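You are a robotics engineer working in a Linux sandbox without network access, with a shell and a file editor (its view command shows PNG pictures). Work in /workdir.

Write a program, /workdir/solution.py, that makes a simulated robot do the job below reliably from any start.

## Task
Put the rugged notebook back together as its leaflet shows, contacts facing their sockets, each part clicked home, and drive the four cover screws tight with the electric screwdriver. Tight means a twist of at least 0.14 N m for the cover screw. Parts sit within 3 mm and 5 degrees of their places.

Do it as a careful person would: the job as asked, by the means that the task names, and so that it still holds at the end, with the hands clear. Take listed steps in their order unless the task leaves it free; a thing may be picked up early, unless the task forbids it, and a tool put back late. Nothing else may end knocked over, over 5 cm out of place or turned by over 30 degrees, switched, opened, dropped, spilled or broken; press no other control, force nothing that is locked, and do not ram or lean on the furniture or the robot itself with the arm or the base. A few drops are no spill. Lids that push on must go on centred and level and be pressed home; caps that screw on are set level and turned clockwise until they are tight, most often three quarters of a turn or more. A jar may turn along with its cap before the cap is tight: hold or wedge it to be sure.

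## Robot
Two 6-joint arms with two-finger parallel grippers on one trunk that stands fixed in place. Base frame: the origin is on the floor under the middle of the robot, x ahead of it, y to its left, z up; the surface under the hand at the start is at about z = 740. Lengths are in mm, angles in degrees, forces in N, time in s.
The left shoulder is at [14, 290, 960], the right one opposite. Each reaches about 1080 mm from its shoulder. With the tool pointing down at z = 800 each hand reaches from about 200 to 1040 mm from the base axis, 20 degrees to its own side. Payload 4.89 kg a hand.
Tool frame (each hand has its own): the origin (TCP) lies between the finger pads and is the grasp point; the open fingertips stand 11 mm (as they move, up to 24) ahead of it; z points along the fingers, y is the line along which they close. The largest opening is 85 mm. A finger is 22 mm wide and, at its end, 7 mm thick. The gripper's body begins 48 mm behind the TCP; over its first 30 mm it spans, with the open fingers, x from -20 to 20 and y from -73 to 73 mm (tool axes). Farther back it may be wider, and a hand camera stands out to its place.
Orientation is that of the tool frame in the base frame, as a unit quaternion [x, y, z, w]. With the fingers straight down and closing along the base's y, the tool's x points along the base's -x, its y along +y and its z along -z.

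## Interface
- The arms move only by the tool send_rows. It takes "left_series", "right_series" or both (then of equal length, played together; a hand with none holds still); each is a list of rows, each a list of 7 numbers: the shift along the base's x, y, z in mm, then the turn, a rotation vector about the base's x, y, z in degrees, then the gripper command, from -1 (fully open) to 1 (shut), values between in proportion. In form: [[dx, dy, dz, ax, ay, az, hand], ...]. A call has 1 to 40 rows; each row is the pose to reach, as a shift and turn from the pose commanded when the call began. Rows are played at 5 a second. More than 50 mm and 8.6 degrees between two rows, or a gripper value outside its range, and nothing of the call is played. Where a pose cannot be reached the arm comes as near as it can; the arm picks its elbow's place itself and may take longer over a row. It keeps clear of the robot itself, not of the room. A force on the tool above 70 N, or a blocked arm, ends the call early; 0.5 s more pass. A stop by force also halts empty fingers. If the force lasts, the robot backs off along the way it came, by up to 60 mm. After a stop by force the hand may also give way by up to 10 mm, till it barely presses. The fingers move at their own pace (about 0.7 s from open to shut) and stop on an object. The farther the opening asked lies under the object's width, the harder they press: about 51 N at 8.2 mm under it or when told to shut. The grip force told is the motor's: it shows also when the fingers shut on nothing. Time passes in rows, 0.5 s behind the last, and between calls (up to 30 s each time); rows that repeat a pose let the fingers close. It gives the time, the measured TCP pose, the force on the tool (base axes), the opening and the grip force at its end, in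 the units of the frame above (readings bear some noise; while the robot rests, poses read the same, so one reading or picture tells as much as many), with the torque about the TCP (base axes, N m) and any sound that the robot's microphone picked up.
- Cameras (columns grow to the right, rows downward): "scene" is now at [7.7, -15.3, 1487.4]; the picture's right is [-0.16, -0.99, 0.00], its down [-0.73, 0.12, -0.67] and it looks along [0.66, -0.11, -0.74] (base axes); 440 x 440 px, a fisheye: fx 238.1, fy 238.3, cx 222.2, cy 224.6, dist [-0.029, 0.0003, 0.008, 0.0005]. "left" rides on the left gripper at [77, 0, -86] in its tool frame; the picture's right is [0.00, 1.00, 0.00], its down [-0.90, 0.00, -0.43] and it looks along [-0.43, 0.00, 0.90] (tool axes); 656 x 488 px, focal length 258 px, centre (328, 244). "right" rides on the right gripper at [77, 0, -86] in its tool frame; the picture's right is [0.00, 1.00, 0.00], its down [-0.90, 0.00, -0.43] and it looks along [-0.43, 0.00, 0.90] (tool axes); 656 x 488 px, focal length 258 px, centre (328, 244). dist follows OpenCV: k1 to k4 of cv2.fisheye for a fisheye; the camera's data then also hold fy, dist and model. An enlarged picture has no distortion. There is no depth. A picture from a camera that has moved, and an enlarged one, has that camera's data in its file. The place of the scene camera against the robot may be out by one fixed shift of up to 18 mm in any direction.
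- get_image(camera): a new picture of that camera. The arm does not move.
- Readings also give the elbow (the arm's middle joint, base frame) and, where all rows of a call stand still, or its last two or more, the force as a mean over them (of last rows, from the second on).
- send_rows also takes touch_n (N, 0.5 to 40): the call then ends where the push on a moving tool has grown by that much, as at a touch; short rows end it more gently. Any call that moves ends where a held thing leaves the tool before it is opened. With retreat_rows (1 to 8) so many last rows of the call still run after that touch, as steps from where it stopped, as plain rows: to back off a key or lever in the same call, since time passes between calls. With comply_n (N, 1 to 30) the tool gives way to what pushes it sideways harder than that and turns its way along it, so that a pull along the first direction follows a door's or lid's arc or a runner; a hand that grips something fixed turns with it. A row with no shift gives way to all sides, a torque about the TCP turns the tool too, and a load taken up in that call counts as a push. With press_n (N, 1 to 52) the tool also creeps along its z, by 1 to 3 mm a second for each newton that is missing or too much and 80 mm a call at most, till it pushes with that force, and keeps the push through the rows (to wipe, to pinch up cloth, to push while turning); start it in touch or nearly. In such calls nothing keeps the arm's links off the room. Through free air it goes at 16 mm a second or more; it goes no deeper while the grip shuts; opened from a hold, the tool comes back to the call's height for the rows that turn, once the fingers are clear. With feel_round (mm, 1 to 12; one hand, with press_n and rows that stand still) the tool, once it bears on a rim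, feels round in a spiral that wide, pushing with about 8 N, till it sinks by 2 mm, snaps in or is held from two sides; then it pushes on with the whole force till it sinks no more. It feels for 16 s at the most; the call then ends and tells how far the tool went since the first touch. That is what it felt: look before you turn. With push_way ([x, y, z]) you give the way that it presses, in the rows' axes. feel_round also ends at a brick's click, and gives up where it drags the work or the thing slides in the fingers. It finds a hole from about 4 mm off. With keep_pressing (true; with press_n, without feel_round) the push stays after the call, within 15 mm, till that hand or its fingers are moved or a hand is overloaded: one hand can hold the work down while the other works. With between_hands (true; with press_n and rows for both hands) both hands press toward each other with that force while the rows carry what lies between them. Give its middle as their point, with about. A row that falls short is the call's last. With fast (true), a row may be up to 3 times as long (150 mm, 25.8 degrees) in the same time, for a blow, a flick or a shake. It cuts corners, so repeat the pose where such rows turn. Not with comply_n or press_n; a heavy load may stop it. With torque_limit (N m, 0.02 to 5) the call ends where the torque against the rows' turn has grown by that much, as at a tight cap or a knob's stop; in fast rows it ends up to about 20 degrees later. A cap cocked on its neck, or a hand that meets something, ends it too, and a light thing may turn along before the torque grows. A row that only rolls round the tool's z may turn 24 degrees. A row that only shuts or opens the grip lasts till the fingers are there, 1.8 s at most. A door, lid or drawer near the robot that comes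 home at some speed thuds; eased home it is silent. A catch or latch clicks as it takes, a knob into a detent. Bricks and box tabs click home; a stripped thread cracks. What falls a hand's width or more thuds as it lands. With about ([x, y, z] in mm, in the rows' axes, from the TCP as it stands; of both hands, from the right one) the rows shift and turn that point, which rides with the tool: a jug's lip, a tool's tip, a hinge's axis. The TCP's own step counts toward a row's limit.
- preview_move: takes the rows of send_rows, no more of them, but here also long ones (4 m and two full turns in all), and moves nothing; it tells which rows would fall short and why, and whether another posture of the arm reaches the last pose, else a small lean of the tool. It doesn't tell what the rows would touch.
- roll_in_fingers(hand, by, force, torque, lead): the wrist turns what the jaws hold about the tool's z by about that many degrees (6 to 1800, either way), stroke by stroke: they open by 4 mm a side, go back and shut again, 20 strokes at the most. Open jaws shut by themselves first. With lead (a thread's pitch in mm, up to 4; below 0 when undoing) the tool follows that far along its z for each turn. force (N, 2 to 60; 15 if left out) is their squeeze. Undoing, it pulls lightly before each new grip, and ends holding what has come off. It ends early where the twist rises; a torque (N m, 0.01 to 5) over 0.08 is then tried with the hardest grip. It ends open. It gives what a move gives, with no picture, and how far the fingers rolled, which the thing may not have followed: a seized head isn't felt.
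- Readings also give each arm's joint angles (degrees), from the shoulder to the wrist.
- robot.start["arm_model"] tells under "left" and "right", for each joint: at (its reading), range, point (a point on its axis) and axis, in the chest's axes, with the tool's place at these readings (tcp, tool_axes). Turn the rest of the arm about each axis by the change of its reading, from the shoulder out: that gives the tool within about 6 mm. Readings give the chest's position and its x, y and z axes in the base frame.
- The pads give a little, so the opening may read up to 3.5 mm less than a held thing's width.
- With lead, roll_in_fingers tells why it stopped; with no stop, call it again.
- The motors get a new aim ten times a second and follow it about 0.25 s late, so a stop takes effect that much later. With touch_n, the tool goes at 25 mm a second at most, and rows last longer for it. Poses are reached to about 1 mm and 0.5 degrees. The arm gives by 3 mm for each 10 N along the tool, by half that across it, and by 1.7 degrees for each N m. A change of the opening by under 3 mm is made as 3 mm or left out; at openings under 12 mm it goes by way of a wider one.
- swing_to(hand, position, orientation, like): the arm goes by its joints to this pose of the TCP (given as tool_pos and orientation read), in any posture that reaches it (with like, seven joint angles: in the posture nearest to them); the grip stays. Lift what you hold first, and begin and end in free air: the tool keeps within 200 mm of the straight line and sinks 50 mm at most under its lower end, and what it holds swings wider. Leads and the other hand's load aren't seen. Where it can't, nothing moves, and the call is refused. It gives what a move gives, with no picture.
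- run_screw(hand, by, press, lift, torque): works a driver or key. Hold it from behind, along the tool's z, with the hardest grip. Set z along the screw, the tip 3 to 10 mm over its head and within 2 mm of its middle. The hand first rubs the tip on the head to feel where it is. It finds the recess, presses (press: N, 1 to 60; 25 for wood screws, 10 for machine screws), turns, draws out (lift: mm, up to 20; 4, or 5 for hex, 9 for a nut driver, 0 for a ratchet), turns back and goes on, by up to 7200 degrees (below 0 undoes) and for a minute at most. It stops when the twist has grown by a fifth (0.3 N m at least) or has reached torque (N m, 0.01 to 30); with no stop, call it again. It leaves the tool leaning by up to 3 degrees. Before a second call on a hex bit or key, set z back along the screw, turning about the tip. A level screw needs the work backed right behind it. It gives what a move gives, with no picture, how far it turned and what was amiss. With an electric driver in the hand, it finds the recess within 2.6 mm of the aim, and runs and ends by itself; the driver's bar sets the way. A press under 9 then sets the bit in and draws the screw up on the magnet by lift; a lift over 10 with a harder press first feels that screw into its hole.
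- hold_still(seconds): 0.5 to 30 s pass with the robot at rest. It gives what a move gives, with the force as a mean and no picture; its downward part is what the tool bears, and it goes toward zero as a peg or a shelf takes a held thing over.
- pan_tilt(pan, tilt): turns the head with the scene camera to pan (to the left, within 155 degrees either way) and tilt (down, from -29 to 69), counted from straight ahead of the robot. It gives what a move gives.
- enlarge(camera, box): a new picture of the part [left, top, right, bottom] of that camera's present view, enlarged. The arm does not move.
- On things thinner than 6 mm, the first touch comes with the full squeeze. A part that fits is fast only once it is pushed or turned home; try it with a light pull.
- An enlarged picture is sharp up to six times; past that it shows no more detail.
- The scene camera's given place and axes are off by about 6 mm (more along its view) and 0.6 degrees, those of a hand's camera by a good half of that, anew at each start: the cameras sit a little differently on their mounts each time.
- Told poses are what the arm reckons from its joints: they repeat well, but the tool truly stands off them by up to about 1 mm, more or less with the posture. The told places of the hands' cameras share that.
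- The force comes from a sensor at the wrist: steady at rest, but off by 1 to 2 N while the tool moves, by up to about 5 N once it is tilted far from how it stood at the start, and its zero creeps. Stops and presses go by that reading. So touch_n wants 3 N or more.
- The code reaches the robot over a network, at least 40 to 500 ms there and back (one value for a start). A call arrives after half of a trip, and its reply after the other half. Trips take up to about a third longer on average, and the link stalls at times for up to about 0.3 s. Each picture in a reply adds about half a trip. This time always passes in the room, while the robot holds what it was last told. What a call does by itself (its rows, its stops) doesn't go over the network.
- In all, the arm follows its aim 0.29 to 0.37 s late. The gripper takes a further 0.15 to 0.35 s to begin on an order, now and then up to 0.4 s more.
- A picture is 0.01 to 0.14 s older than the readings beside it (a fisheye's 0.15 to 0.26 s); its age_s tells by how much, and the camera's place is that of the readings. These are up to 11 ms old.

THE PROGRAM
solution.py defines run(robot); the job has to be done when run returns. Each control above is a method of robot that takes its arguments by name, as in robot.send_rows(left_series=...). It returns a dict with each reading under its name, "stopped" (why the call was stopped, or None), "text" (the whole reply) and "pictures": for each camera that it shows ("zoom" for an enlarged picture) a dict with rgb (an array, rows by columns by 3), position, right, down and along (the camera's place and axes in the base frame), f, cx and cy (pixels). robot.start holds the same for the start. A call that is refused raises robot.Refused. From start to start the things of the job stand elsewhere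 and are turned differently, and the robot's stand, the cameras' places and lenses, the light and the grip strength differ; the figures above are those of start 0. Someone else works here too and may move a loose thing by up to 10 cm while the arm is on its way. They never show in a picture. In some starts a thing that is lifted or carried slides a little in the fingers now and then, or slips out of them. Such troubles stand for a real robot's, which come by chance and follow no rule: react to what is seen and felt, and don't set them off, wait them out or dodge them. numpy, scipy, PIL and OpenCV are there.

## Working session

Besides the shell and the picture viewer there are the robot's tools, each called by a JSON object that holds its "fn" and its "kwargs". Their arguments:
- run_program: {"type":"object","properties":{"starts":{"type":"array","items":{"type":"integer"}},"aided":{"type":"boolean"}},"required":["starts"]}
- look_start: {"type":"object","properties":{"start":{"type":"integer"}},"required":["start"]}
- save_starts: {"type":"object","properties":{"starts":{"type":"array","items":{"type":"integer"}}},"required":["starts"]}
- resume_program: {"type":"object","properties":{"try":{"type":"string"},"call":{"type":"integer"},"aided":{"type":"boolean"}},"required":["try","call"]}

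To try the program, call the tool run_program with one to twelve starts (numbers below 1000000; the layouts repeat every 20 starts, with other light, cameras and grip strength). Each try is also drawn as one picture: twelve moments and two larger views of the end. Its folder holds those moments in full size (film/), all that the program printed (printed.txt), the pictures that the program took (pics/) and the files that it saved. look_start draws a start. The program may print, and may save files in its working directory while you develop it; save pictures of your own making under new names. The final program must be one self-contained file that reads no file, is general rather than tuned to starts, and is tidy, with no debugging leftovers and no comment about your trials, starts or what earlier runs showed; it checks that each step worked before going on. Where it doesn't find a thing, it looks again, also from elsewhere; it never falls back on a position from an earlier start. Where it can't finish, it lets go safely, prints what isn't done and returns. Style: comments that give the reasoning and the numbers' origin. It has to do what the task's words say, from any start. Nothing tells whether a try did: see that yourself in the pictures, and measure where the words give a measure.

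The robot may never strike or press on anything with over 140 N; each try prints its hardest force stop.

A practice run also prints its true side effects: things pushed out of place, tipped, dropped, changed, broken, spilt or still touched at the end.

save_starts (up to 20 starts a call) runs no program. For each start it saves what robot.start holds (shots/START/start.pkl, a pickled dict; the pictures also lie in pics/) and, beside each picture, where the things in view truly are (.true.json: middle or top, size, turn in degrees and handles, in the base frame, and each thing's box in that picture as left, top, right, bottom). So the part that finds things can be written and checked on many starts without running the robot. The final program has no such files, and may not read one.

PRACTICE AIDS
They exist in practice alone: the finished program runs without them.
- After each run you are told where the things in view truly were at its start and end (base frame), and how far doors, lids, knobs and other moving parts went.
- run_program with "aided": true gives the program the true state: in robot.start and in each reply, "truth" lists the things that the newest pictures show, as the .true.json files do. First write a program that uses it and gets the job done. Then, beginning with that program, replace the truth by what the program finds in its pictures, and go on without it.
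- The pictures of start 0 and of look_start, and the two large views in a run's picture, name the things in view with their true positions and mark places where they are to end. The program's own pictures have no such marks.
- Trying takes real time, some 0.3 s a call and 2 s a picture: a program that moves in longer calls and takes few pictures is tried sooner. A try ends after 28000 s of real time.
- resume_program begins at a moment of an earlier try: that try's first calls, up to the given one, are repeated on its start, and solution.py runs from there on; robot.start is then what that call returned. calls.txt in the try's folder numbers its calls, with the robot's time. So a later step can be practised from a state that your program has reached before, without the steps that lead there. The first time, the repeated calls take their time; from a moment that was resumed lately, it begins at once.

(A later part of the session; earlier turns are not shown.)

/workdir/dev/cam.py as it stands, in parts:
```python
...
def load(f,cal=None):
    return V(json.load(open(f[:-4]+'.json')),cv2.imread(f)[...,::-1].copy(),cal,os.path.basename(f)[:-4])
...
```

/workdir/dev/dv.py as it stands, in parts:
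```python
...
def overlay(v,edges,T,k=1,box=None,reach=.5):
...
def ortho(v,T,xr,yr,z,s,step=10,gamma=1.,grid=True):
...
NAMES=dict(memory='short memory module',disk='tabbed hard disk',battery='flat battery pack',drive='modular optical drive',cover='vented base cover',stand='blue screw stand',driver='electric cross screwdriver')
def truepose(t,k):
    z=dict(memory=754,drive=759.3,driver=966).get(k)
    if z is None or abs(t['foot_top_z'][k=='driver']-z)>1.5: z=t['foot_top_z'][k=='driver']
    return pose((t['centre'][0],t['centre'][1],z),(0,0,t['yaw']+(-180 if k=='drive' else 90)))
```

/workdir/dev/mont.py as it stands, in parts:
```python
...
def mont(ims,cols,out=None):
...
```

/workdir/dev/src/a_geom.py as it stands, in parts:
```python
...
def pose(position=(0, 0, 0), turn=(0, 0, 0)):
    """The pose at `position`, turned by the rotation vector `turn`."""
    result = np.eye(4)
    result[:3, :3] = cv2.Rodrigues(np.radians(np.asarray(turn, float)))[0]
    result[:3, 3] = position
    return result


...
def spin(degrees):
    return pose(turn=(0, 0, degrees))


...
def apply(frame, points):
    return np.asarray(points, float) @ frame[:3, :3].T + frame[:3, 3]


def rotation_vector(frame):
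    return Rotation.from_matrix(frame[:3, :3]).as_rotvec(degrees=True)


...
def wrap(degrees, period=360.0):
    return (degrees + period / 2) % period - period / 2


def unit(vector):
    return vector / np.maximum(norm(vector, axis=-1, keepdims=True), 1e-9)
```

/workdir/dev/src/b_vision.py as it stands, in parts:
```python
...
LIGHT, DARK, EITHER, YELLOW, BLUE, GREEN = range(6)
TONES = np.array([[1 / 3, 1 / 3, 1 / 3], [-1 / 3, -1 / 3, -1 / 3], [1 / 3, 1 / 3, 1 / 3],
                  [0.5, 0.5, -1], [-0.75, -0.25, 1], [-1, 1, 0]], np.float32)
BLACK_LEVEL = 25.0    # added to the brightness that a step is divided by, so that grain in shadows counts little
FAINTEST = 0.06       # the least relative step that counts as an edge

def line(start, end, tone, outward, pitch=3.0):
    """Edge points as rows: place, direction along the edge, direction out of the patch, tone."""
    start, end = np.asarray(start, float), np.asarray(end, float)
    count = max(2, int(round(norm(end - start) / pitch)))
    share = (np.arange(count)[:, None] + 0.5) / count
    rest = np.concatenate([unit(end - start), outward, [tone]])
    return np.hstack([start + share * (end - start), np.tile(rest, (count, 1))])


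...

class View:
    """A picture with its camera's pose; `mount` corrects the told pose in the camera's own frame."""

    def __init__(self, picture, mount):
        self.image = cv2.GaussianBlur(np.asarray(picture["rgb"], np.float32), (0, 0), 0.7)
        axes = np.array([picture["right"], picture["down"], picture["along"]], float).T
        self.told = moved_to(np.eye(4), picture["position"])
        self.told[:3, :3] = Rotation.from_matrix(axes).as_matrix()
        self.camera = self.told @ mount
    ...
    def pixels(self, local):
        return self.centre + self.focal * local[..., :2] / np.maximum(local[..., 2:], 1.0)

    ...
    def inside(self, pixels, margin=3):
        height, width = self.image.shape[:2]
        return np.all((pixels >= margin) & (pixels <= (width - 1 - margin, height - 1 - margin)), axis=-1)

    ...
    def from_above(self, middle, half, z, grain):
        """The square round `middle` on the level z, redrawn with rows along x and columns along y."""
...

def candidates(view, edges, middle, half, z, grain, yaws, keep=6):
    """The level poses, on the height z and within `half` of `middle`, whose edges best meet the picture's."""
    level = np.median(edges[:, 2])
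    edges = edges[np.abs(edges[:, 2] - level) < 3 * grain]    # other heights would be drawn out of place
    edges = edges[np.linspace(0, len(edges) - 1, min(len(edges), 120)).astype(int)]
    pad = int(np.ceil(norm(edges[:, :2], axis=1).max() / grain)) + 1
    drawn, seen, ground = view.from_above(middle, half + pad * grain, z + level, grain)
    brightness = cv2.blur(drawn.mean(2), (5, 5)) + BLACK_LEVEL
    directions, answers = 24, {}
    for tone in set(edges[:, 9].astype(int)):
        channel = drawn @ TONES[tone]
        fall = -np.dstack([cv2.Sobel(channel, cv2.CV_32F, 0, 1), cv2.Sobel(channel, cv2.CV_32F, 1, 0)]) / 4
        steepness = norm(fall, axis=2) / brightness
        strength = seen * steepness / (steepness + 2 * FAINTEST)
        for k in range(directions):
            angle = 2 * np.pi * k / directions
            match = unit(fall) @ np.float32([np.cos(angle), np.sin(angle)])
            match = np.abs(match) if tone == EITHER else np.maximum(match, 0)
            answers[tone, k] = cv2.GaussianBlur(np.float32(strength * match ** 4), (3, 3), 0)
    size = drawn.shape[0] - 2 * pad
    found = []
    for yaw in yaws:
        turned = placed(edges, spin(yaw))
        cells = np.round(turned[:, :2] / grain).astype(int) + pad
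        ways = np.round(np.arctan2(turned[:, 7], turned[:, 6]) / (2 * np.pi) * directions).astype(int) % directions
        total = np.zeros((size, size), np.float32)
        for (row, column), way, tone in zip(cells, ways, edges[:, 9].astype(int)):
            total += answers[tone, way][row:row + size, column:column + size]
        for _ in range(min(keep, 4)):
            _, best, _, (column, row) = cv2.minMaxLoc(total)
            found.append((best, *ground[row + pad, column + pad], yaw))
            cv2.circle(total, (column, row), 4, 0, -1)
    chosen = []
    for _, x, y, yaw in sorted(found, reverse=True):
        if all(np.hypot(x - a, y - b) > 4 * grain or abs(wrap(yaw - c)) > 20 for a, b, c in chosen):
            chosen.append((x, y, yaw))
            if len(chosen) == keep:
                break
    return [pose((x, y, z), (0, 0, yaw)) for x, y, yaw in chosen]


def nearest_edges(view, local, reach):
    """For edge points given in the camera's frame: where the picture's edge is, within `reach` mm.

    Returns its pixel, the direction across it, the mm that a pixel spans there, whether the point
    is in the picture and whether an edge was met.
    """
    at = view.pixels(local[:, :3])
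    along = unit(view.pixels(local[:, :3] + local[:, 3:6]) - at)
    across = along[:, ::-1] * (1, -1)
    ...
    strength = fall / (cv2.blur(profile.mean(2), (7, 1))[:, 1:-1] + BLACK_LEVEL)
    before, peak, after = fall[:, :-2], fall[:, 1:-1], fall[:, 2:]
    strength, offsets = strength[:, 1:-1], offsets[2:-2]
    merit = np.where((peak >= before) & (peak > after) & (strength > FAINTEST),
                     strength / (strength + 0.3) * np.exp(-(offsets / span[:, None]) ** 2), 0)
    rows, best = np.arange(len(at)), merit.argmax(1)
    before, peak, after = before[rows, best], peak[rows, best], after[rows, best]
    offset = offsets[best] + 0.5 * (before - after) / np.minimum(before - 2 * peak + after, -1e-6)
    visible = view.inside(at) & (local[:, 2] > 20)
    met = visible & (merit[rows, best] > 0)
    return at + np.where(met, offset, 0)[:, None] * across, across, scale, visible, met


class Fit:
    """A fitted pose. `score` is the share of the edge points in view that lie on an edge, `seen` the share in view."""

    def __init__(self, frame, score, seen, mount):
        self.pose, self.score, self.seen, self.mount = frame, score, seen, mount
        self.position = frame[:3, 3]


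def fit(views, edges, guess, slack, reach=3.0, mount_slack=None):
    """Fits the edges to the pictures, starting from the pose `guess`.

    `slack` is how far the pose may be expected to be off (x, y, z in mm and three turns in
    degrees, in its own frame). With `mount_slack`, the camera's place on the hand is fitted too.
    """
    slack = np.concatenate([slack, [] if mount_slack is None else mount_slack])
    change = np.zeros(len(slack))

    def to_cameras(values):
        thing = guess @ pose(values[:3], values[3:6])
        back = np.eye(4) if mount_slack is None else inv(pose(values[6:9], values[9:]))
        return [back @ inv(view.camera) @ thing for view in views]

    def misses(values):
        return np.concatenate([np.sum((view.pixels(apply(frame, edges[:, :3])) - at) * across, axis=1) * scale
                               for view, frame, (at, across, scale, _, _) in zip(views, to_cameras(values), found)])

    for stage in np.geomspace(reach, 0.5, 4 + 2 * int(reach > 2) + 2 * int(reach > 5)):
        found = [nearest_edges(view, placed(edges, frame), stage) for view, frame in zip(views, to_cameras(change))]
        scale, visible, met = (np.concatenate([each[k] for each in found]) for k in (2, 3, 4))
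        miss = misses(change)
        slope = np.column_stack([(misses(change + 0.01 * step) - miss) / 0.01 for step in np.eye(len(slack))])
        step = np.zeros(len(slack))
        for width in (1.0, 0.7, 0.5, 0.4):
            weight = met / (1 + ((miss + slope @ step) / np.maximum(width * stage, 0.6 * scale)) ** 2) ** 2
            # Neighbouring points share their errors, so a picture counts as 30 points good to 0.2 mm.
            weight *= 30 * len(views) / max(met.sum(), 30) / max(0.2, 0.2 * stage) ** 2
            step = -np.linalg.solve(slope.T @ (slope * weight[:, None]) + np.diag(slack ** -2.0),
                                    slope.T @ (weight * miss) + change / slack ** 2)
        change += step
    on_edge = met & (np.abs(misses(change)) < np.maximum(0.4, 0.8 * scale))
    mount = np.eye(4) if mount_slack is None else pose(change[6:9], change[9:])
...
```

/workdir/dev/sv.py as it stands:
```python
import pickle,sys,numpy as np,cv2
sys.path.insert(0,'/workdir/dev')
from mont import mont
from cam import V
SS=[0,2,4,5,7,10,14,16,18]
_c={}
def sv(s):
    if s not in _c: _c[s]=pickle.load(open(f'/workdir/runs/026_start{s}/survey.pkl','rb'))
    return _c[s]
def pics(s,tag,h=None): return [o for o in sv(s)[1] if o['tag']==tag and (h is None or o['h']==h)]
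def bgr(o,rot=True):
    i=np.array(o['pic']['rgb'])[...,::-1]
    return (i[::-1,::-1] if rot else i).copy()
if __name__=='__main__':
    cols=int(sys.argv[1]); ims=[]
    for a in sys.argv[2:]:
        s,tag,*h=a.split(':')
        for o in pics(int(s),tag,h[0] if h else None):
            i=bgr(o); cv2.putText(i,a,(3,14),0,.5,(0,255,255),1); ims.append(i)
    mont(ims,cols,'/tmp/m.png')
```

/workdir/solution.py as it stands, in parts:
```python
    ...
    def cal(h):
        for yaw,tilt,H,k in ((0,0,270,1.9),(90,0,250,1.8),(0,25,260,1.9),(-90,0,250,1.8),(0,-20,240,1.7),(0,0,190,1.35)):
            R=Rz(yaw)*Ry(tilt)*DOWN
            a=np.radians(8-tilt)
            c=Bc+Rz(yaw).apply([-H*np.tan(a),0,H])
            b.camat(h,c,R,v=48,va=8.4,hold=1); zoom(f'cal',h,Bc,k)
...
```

View /tmp/m.png

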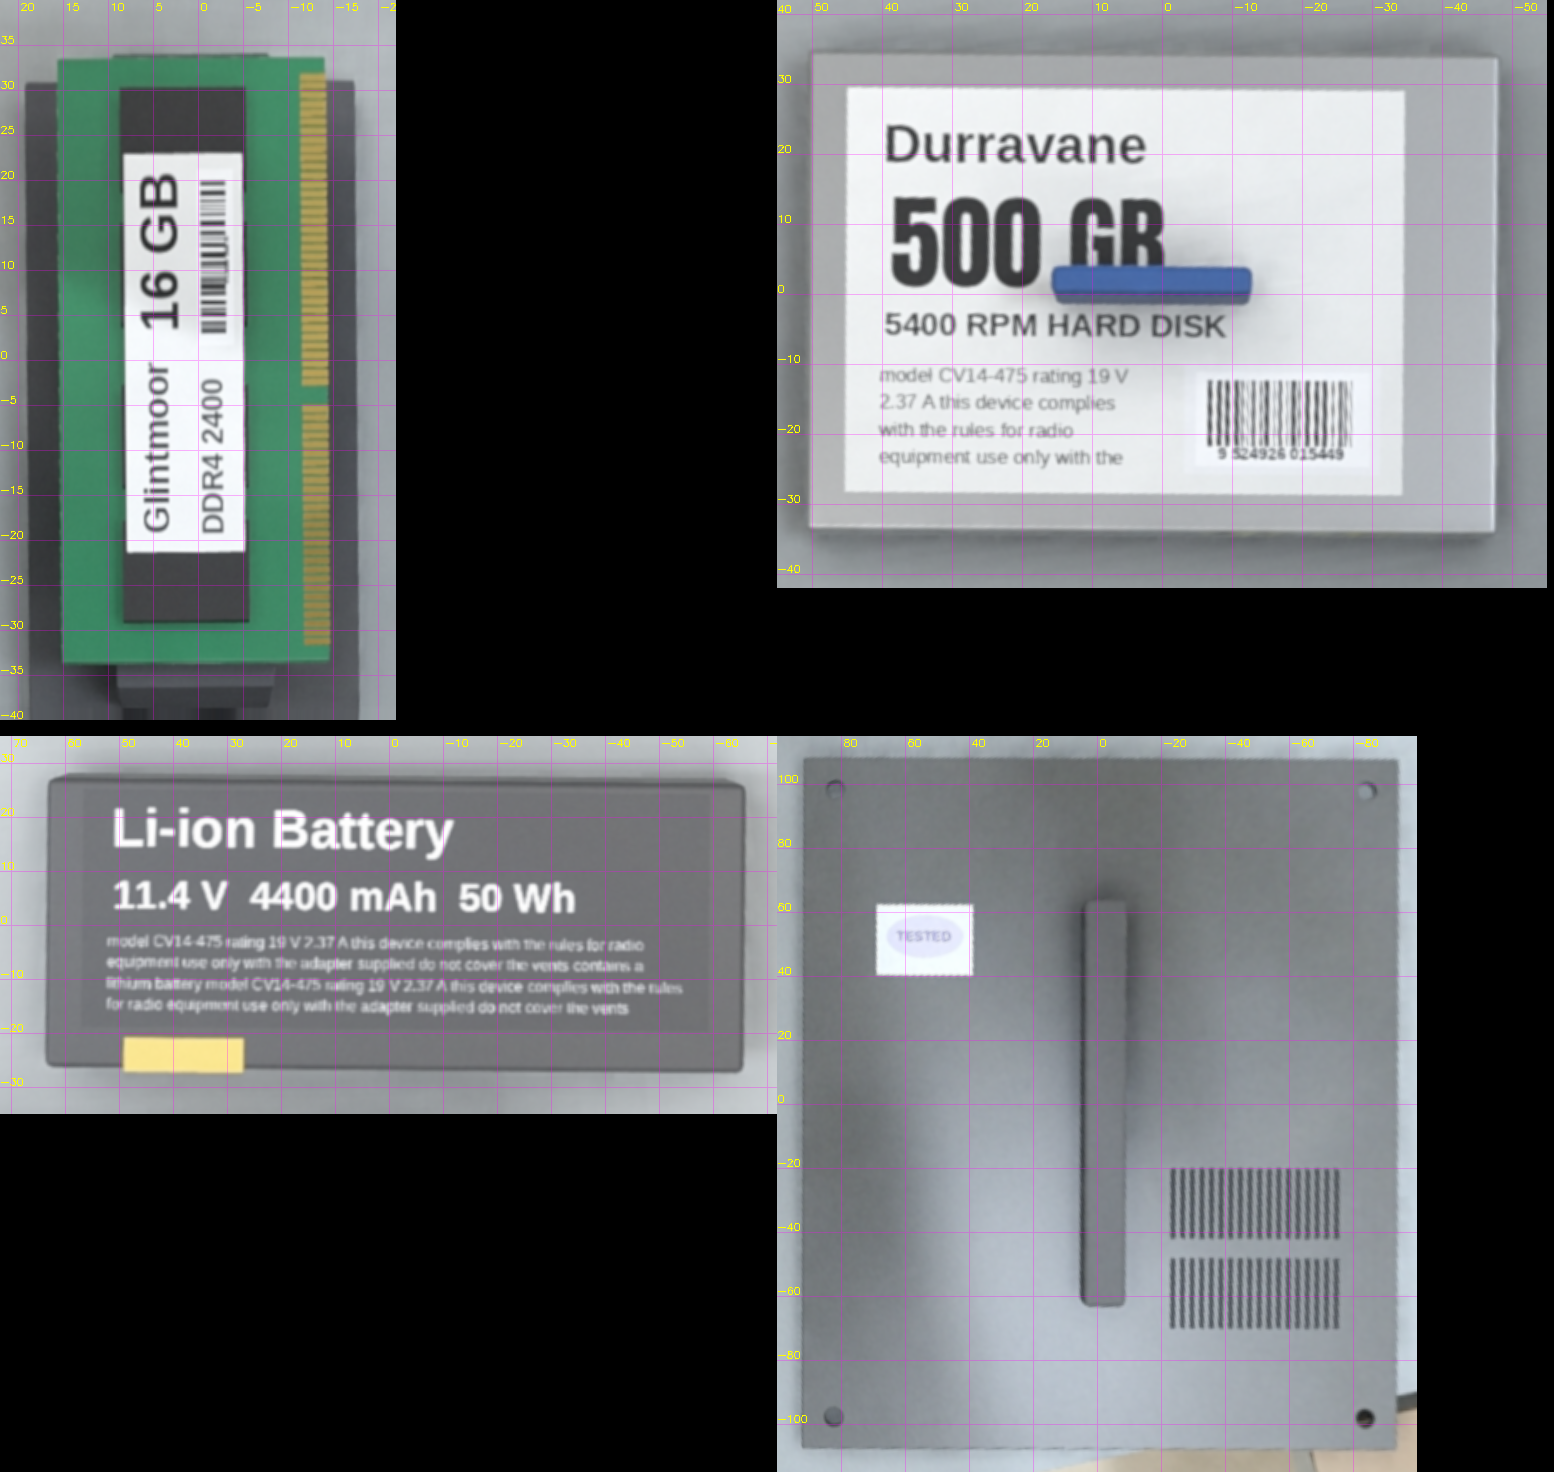

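```bash
cd /workdir; cat > /tmp/a.py <<'E'
exec(open('/workdir/dev/dv.py').read())
CAL=pickle.load(open('/workdir/dev/cal.pkl','rb'))
def o(s,k,n,xr,yr,z,sc,step=10,g=.8,pre=np.eye(4)):
    T=sv(s)[0]
    p=pics(s,k+n)[0]; return ortho(View(p['pic'],CAL[s,p['h']][0]),truepose(T[NAMES[k]],k)@pre,xr,yr,z,sc,step,g)
side=pose(turn=(-90,0,0))@spin(-90)
print(side)
mont([o(7,'drive','1',(-72,72),(-78,82),12.7,3.6),o(7,'driver','1',(-26,26),(-26,26),0,10,5),o(7,'driver','2',(-130,0),(-30,30),21,4,pre=side),o(10,'stand','2',(-22,22),(-66,66),20,4.4)],3,'/tmp/m.png')
a=cv2.imread('/tmp/m.png')
b=mont([cv2.imread(f) for f in ['runs/013_start3/pics/122_right.png','runs/024_start3/pics/228_right.png','runs/023_start3/pics/177_zoom.png']],3)
a=a[:,:b.shape[1]]; a=np.pad(a,((0,0),(0,b.shape[1]-a.shape[1]),(0,0)))
cv2.imwrite('/tmp/m.png',np.vstack([a[:740],b]))
E
python3 /tmp/a.py
```

```text
[[ 0.  1.  0.  0.]
 [-0.  0.  1.  0.]
 [ 1. -0.  0.  0.]
 [ 0.  0.  0.  1.]]
```

View /tmp/m.png

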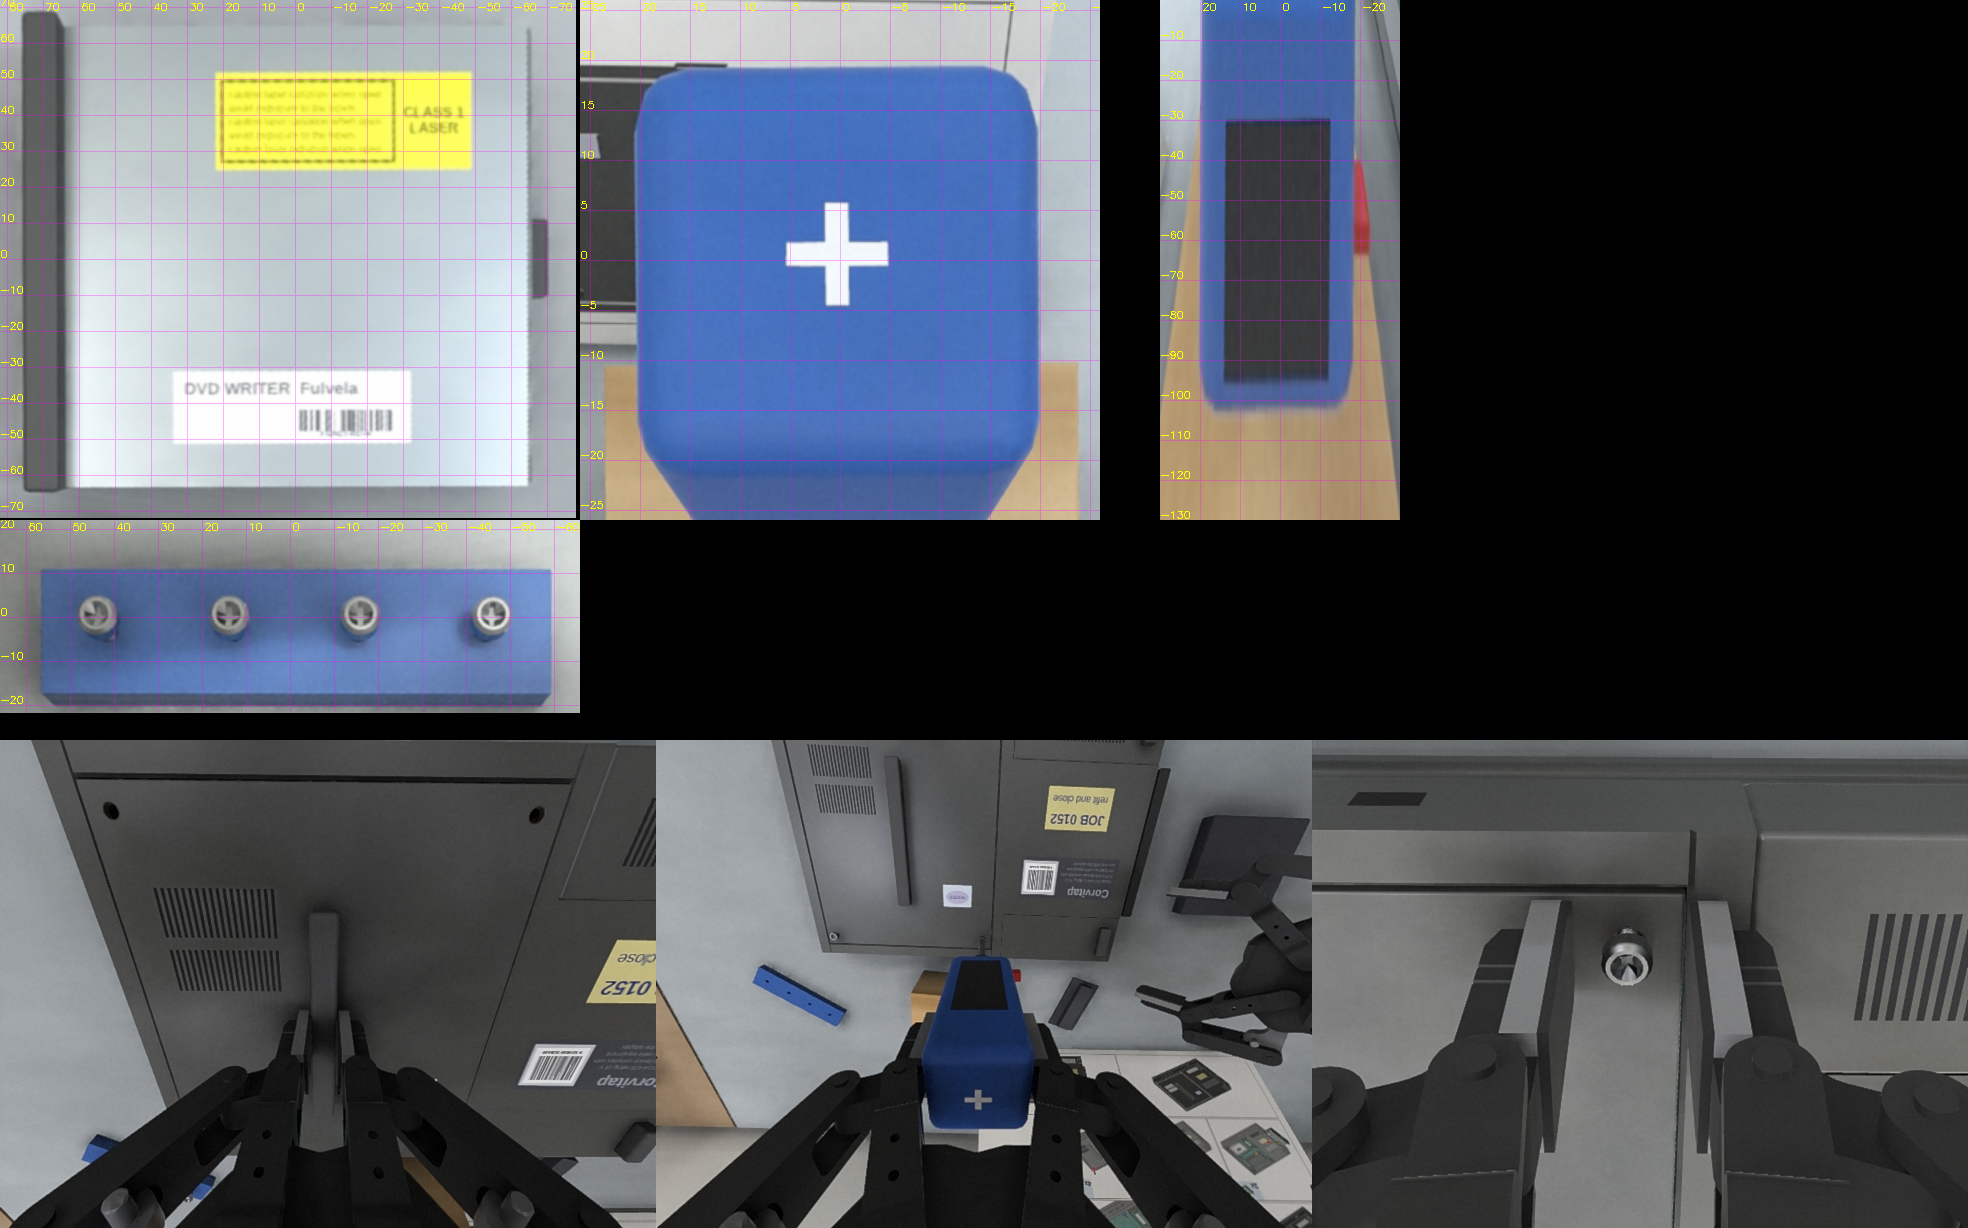

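```bash
cd /workdir; python3 - <<'E'
import re
p='dev/src/b_vision.py'; s=open(p).read()
a=s.index('def line('); b=s.index('class View')
s=s[:a]+'''# When an edge shows, as bounds on the cosine between its outward direction and the way to the camera.
# A block's outline is its top edge on the far side and its foot on the near side; a round wall's
# outline is where the view grazes it.
ALWAYS, FAR_SIDE, NEAR_SIDE, GRAZED = (-1, 1), (-1, 0), (0, 1), (-0.13, 0.13)


def line(start, end, tone, outward, pitch=3.0, shows=ALWAYS):
    """Edge points as rows: place, direction along the edge, direction out of the patch, tone, when it shows."""
    start, end = np.asarray(start, float), np.asarray(end, float)
    count = max(2, int(round(norm(end - start) / pitch)))
    share = (np.arange(count)[:, None] + 0.5) / count
    rest = np.concatenate([unit(end - start), outward, [tone], shows])
    return np.hstack([start + share * (end - start), np.tile(rest, (count, 1))])


def rectangle(x0, x1, y0, y1, z, tone, pitch=3.0, shows=ALWAYS):
    return np.vstack([line((x0, y0, z), (x1, y0, z), tone, (0, -1, 0), pitch, shows),
                      line((x0, y1, z), (x1, y1, z), tone, (0, 1, 0), pitch, shows),
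                      line((x0, y0, z), (x0, y1, z), tone, (-1, 0, 0), pitch, shows),
                      line((x1, y0, z), (x1, y1, z), tone, (1, 0, 0), pitch, shows)])


def block(x0, x1, y0, y1, foot, top, tone, pitch=3.0):
    return np.vstack([rectangle(x0, x1, y0, y1, top, tone, pitch, FAR_SIDE),
                      rectangle(x0, x1, y0, y1, foot, tone, pitch, NEAR_SIDE)])


def disc(x, y, z, radius, tone, count=16, shows=ALWAYS):
    angle = np.arange(count) * 2 * np.pi / count
    out = np.column_stack([np.cos(angle), np.sin(angle), np.zeros(count)])
    return np.hstack([(x, y, z) + radius * out, np.cross((0, 0, 1), out), out, np.tile([tone, *shows], (count, 1))])


def round_wall(x, y, foot, top, radius, tone, pitch, angles=range(0, 360, 15)):
    outs = [np.array([np.cos(a), np.sin(a), 0]) for a in np.radians(angles)]
    return np.vstack([line((x, y, foot) + radius * out, (x, y, top) + radius * out, tone, out, pitch, GRAZED)
                      for out in outs])


def placed(edges, frame):
    turn = frame[:3, :3].T
    return np.hstack([apply(frame, edges[:, :3]), edges[:, 3:6] @ turn, edges[:, 6:9] @ turn, edges[:, 9:]])


def showing(edges, eye):
    """Which of the edge points show from the place `eye`."""
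    cosine = np.sum(edges[:, 6:9] * unit(eye - edges[:, :3]), axis=1)
    return (cosine >= edges[:, 10]) & (cosine <= edges[:, 11])


'''+s[b:]
a=s.index('def candidates('); b=s.index('def nearest_edges')
s=s[:a]+'''def candidates(view, edges, middle, half, z, grain, yaws, keep=6):
    """The level poses, on the height z and within `half` of `middle`, whose edges best meet the picture's."""
    level = np.median(edges[:, 2])
    eye = view.camera[:3, 3] - (middle[0], middle[1], z)
    pad = int(np.ceil((norm(edges[:, :2], axis=1).max() + np.ptp(edges[:, 2])) / grain)) + 1
    drawn, seen, ground = view.from_above(middle, half + pad * grain, z + level, grain)
    brightness = cv2.blur(drawn.mean(2), (5, 5)) + BLACK_LEVEL
    directions, answers = 24, {}
    for tone in set(edges[:, 9].astype(int)):
        channel = drawn @ TONES[tone]
        fall = -np.dstack([cv2.Sobel(channel, cv2.CV_32F, 0, 1), cv2.Sobel(channel, cv2.CV_32F, 1, 0)]) / 4
        steepness = norm(fall, axis=2) / brightness
        strength, fall = seen * steepness / (steepness + 2 * FAINTEST), unit(fall)
        for k in range(directions):
            angle = 2 * np.pi * k / directions
            match = fall @ np.float32([np.cos(angle), np.sin(angle)])
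            match = np.abs(match) if tone == EITHER else np.maximum(match, 0)
            answers[tone, k] = cv2.GaussianBlur(np.float32(strength * match ** 4), (3, 3), 0)
    size = drawn.shape[0] - 2 * pad
    found = []
    for yaw in yaws:
        turned = placed(edges, spin(yaw))
        turned = turned[showing(turned, eye)]
        turned = turned[np.linspace(0, len(turned) - 1, min(len(turned), 140)).astype(int)]
        # Points above or below the drawn level appear shifted along the line of sight.
        flat = eye[:2] + (turned[:, :2] - eye[:2]) * (eye[2] - level) / (eye[2] - turned[:, 2:3])
        cells = np.clip(np.round(flat / grain).astype(int) + pad, 0, 2 * pad)
        ways = np.round(np.arctan2(turned[:, 7], turned[:, 6]) / (2 * np.pi) * directions).astype(int) % directions
        total = np.zeros((size, size), np.float32)
        for (row, column), way, tone in zip(cells, ways, turned[:, 9].astype(int)):
            total += answers[tone, way][row:row + size, column:column + size]
        for _ in range(min(keep, 4)):
            _, best, _, (column, row) = cv2.minMaxLoc(total)
            found.append((best / len(turned), *ground[row + pad, column + pad], yaw))
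            cv2.circle(total, (column, row), 4, 0, -1)
    chosen = []
    for _, x, y, yaw in sorted(found, reverse=True):
        if all(np.hypot(x - a, y - b) > 4 * grain or abs(wrap(yaw - c)) > 20 for a, b, c in chosen):
            chosen.append((x, y, yaw))
            if len(chosen) == keep:
                break
    return [pose((x, y, z), (0, 0, yaw)) for x, y, yaw in chosen]


'''+s[b:]
s=s.replace("    visible = view.inside(at) & (local[:, 2] > 20)\n","    visible = view.inside(at) & (local[:, 2] > 20) & showing(local, np.zeros(3))\n")
a=s.index('class Fit')
s=s[:a]+'''class Fit:
    """A fitted pose. `score` is the share of the edge points in view that lie on an edge, `seen` the share in view."""

    def __init__(self, frame, score, seen):
        self.pose, self.position, self.score, self.seen = frame, frame[:3, 3], score, seen


def fit(views, edges, guess, slack, reach=3.0):
    """Fits the edges to the pictures, starting from the pose `guess` and looking `reach` mm to either side.

    `slack` is how far the guess may be expected to be off: x, y, z in mm and three turns in
    degrees, in the thing's own frame.
    """
    slack, change = np.asarray(slack, float), np.zeros(6)
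    to_cameras = [inv(view.camera) @ guess for view in views]

    def misses(values):
        points = apply(pose(values[:3], values[3:]), edges[:, :3])
        return np.concatenate([np.sum((view.pixels(apply(frame, points)) - at) * across, axis=1) * scale
                               for view, frame, (at, across, scale, _, _) in zip(views, to_cameras, found)])

    for stage in np.geomspace(reach, 0.5, 4 + 2 * int(reach > 2) + 2 * int(reach > 5)):
        local = [placed(edges, frame @ pose(change[:3], change[3:])) for frame in to_cameras]
        found = [nearest_edges(view, points, stage) for view, points in zip(views, local)]
        scale, visible, met = (np.concatenate([each[k] for each in found]) for k in (2, 3, 4))
        miss = misses(change)
        slope = np.column_stack([(misses(change + 0.01 * step) - miss) / 0.01 for step in np.eye(6)])
        step = np.zeros(6)
        for width in (1.0, 0.7, 0.5, 0.4):
            weight = met / (1 + ((miss + slope @ step) / np.maximum(width * stage, 0.6 * scale)) ** 2) ** 2
            # Neighbouring points share their errors, so a picture counts as 30 points good to 0.2 mm.
            weight *= 30 * len(views) / max(met.sum(), 30) / max(0.2, 0.2 * stage) ** 2
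            step = -np.linalg.solve(slope.T @ (slope * weight[:, None]) + np.diag(slack ** -2),
                                    slope.T @ (weight * miss) + change / slack ** 2)
        change += step
    on_edge = met & (np.abs(misses(change)) < np.maximum(0.45, 0.8 * scale))
    turned_to_camera = sum(showing(points, np.zeros(3)).sum() for points in local)
    return Fit(guess @ pose(change[:3], change[3:]), on_edge.sum() / max(visible.sum(), 1),
               visible.sum() / max(turned_to_camera, 1))
'''
open(p,'w').write(s)
E
cat > dev/refine.py <<'E'
exec(open('/workdir/dev/dv.py').read())
import scipy.sparse as sp, scipy.sparse.linalg as spl
CAL=pickle.load(open('/workdir/dev/cal.pkl','rb'))
class Par:
    def __init__(s): s.v={};s.v0={};s.sig={}
    def __call__(s,n,v,sig=1.5):
        if n not in s.v: s.v[n]=float(v);s.v0[n]=float(v);s.sig[n]=sig
        return s.v[n]
def refine(build,groups,slack,it=8):
    """groups: list of (views, guess)"""
    p=Par(); build(p); names=list(p.v); slack=np.array(slack,float)
    poses=[fit(vs,build(p),g,slack).pose for vs,g in groups]
    for k,stage in enumerate(np.geomspace(1.5,.5,it)):
        E=build(p); dE=[]
        for n in names:
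            p.v[n]+=1e-4; e=build(p); p.v[n]-=1e-4
            dE.append((e[:,:3]-E[:,:3])/1e-4 if e.shape==E.shape else 0*E[:,:3])
        nP=len(names); A=np.zeros((nP+6*len(groups),)*2); b=np.zeros(len(A))
        for gi,((vs,g),T) in enumerate(zip(groups,poses)):
            idx=np.r_[np.arange(nP),nP+6*gi+np.arange(6)]
            for v in vs:
                F=inv(v.camera)@T; at,ac,sc,vis,met=nearest_edges(v,placed(E,F),stage)
                r=lambda P:((v.pixels(apply(F,P))-at)*ac).sum(1)*sc
                r0=r(E[:,:3])
                J=np.column_stack([(r(E[:,:3]+.01*d)-r0)/.01 for d in dE]+[(r(apply(pose(.01*e[:3],.01*e[3:]),E[:,:3]))-r0)/.01 for e in np.eye(6)])
                w=met/(1+(r0/np.maximum(.6*stage,.6*sc))**2)**2/np.maximum(.3,sc)**2*.3
                A[np.ix_(idx,idx)]+=J.T@(J*w[:,None]); b[idx]+=J.T@(w*r0)
            D=inv(g)@T; c=np.r_[D[:3,3],rotation_vector(D)]; i=idx[nP:]; A[i,i]+=slack**-2; b[i]+=c/slack**2
        for i,n in enumerate(names): A[i,i]+=p.sig[n]**-2; b[i]+=(p.v[n]-p.v0[n])/p.sig[n]**2
        x=-np.linalg.solve(A,b)
        for i,n in enumerate(names): p.v[n]+=x[i]
        poses=[T@pose(x[nP+6*i:][:3],x[nP+6*i:][3:6]) for i,T in enumerate(poses)]
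    sd=np.sqrt(np.diag(np.linalg.inv(A)))
    print('  '.join(f'{n}={p.v[n]:.2f}' +(f'(±{sd[i]:.1f})' if sd[i]>.25 else '') for i,n in enumerate(names)))
    E=build(p); d=np.array([np.r_[(inv(g)@T)[:3,3],rotation_vector(inv(g)@T)] for (vs,g),T in zip(groups,poses)])
    print(' mean off',d.mean(0),'sd',d.std(0))
    print(' scores',np.array([fit([v],E,T,slack,1).score for (vs,g),T in zip(groups,poses) for v in vs]))
    return E,poses
def R(p,n,*v,sz=1.):
    return [p(n+k,a,sz if k[0]=='z' else 1.5) for k,a in zip(('x0','x1','y0','y1','z','z2'),v)]
def groups(k,extra=True):
    G=[]
    for s in SS:
        T=sv(s)[0]; os_=pics(s,k+'1')+pics(s,k+'2'); h=os_[0]['h']
        tp=[[t for t in o['truth'] if t['name']==NAMES[k]] for o in os_]; t=([x[0] for x in tp if x] or [T[NAMES[k]]])[-1]
        vs=[View(o['pic'],CAL[s,h][0]) for o,x in zip(os_,tp) if x and x[0]['centre']==t['centre']]
        if len(vs)<2: print('moved/unseen',s,k,[x[0]['centre'] if x else None for x in tp])
        if vs: G.append((vs,truepose(t,k)))
    return G
E
cat > /tmp/a.py <<'E'
exec(open('/workdir/dev/refine.py').read())
ims=[]
def mem(p):
    a,b=p('hx',33.8),p('hy',15); z=p('zp',2.4); g=p('gx',31.8); gy=p('gy',-11.8)
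    return np.vstack([rectangle(-a,a,-b,b,z,GREEN,3),rectangle(*R(p,'L',-21,23,-5.3,8,3.9),LIGHT,2),line((-g,gy,z),(g,gy,z),YELLOW,(0,1,0),3)])
def dsk(p):
    a,b=p('hx',34.5),p('hy',49.5); z=p('z',9); t,u=p('tx',2),p('ty',14); c=p('tc',0)
    return np.vstack([rectangle(-a,a,-b,b,z,EITHER,6),rectangle(*R(p,'L',-29,29,-35,44.5),z,LIGHT,3),block(-t,t,c-u,c+u,z,p('tz',19),BLUE,2)])
def bat(p):
    a,b=p('hx',27),p('hy',65)
    return np.vstack([block(-a,a,-b,b,p('foot',0.5),p('top',16.5),DARK,4),rectangle(*R(p,'G',-27,-21,28,50,17),YELLOW,1.5)])
def drv(p):
    z=p('z',12.7)
    return np.vstack([rectangle(*R(p,'Y',24.5,51.5,-48,22.5),z,YELLOW,3),rectangle(*R(p,'W',-51.5,-31.5,-31,34.5),z,EITHER,4),
      block(*R(p,'B',-65,65,65,74),p('bf',0.5),p('bt',22.5),DARK,4)[:],rectangle(*R(p,'O',-63.5,63.5,-65,64),z,EITHER,6)[[not 20<i<42 for i in range(len(rectangle(*R(p,'O',-63.5,63.5,-65,64),z,EITHER,6)))]]])
def cov(p):
    a,b=p('hx',107.6),p('hy',93); z=p('z',3)
    return np.vstack([rectangle(-a,a,-b,b,z,EITHER,8),rectangle(*R(p,'S',40.5,62.5,39.5,69.5),z,LIGHT,2)]+[disc(x,y,z,p('r',3),EITHER,8) for x in(-p('ax',98),p('ax',98)) for y in(-p('ay',83),p('ay',83))]+
      [rectangle(*R(p,'V',-42,-20,-75.5,-22.5),z,DARK,3),rectangle(*R(p,'U',-70,-48,-75.5,-22.5),z,DARK,3)])
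def sta(p):
    a,b=p('hx',15),p('hy',61)
    return block(-a,a,-b,b,p('foot',0),p('top',10),BLUE,3)
for k,f in (('memory',mem),('disk',dsk),('battery',bat),('drive',drv),('cover',cov),('stand',sta)):
    print(k); G=groups(k); E,P=refine(f,G,[1.2,1.2,.6,.3,.3,.7]); ims.append(overlay(G[2][0][-1],E,P[2]))
mont(ims,3,'/tmp/m.png')
E
time python3 /tmp/a.py
```

```text
memory
hx=33.88  hy=15.02  zp=1.99  gx=31.80(±1.5)  gy=-12.17  Lx0=-22.07  Lx1=22.15  Ly0=-5.57  Ly1=7.58  Lz=3.53
 mean off [ 0.24 -0.04 -0.02 -0.01 -0.03  0.16] sd [0.67 0.89 0.56 0.03 0.04 0.23]
 scores [0.86 0.86 0.86 0.86 0.86 0.86 0.86 0.86 0.86 0.86 0.86 0.86 0.86 0.86 0.86 0.86 0.86 0.86]
disk
hx=34.24  hy=49.50(±1.5)  z=6.72  tx=1.84  ty=13.59  tc=0.10  Lx0=-29.13  Lx1=29.11  Ly0=-36.03  Ly1=44.25  tz=18.55(±0.4)
 mean off [-0.31 -0.18 -0.05 -0.05  0.04  0.14] sd [0.44 1.01 0.4  0.1  0.03 0.32]
 scores [1.   0.65 0.94 0.94 0.96 0.94 1.   0.99 1.   0.97 1.   0.93 0.96 0.96 0.93 0.89 0.69 0.58]
battery
hx=26.89  hy=65.00(±1.5)  foot=0.64(±0.7)  top=15.98  Gx0=-27.27  Gx1=-20.91  Gy0=27.86  Gy1=50.09  Gz=17.10(±0.3)
 mean off [ 0.12 -0.29 -0.    0.01  0.03 -0.05] sd [0.66 0.78 0.27 0.06 0.04 0.29]
 scores [0.95 0.96 0.95 0.96 0.95 0.95 0.95 0.93 0.96 0.96 0.95 0.95 0.96 0.92 0.96 0.95 0.96 0.96]
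drive
z=12.29  Yx0=24.48(±0.3)  Yx1=51.38(±0.3)  Yy0=-49.56(±0.3)  Yy1=21.41(±0.3)  Wx0=-51.70(±0.3)  Wx1=-31.57(±0.3)  Wy0=-32.72(±0.3)  Wy1=33.43(±0.3)  Bx0=-64.56(±0.3)  Bx1=64.94(±0.4)  By0=62.52(±0.4)  By1=73.13(±0.3)  bf=6.13(±0.8)  bt=22.13(±0.4)  Ox0=-63.77(±0.3)  Ox1=64.40(±0.3)  Oy0=-65.26(±0.3)  Oy1=64.00(±1.5)
 mean off [ 0.04 -0.64  0.09  0.04 -0.02  0.15] sd [0.57 0.93 0.25 0.06 0.07 0.29]
 scores [0.96 0.84 0.89 0.84 0.98 0.82 0.96 0.81 0.93 0.9  0.96 0.83 0.99 0.88 0.94 0.84 0.9  0.84]
cover
hx=108.18  hy=93.14  z=3.14(±0.3)  Sx0=40.05  Sx1=62.45  Sy0=39.97  Sy1=70.36  ax=98.06  ay=83.04  r=3.11  Vx0=-41.92  Vx1=-19.97  Vy0=-74.82  Vy1=-21.85  Ux0=-69.97  Ux1=-48.04  Uy0=-74.79  Uy1=-21.88
 mean off [-0.17  0.18  0.    0.04  0.04  0.09] sd [0.8  0.6  0.31 0.04 0.06 0.32]
 scores [0.99 0.94 0.98 0.95 0.96 0.93 1.   0.92 0.96 0.94 0.98 0.95 0.98 0.93 0.96 0.92 0.98 0.92]
stand
hx=14.33  hy=60.96  foot=-2.77(±0.3)  top=10.32(±0.3)
 mean off [ 0.74 -0.06 -0.04  0.01  0.    0.09] sd [0.89 0.6  0.44 0.05 0.07 0.38]
 scores [1. 1. 1. 1. 1. 1. 1. 1. 1. 1. 1. 1. 1. 1. 1. 1. 1. 1.]
real	0m4.150s
user	0m3.776s
sys	0m0.238s
```

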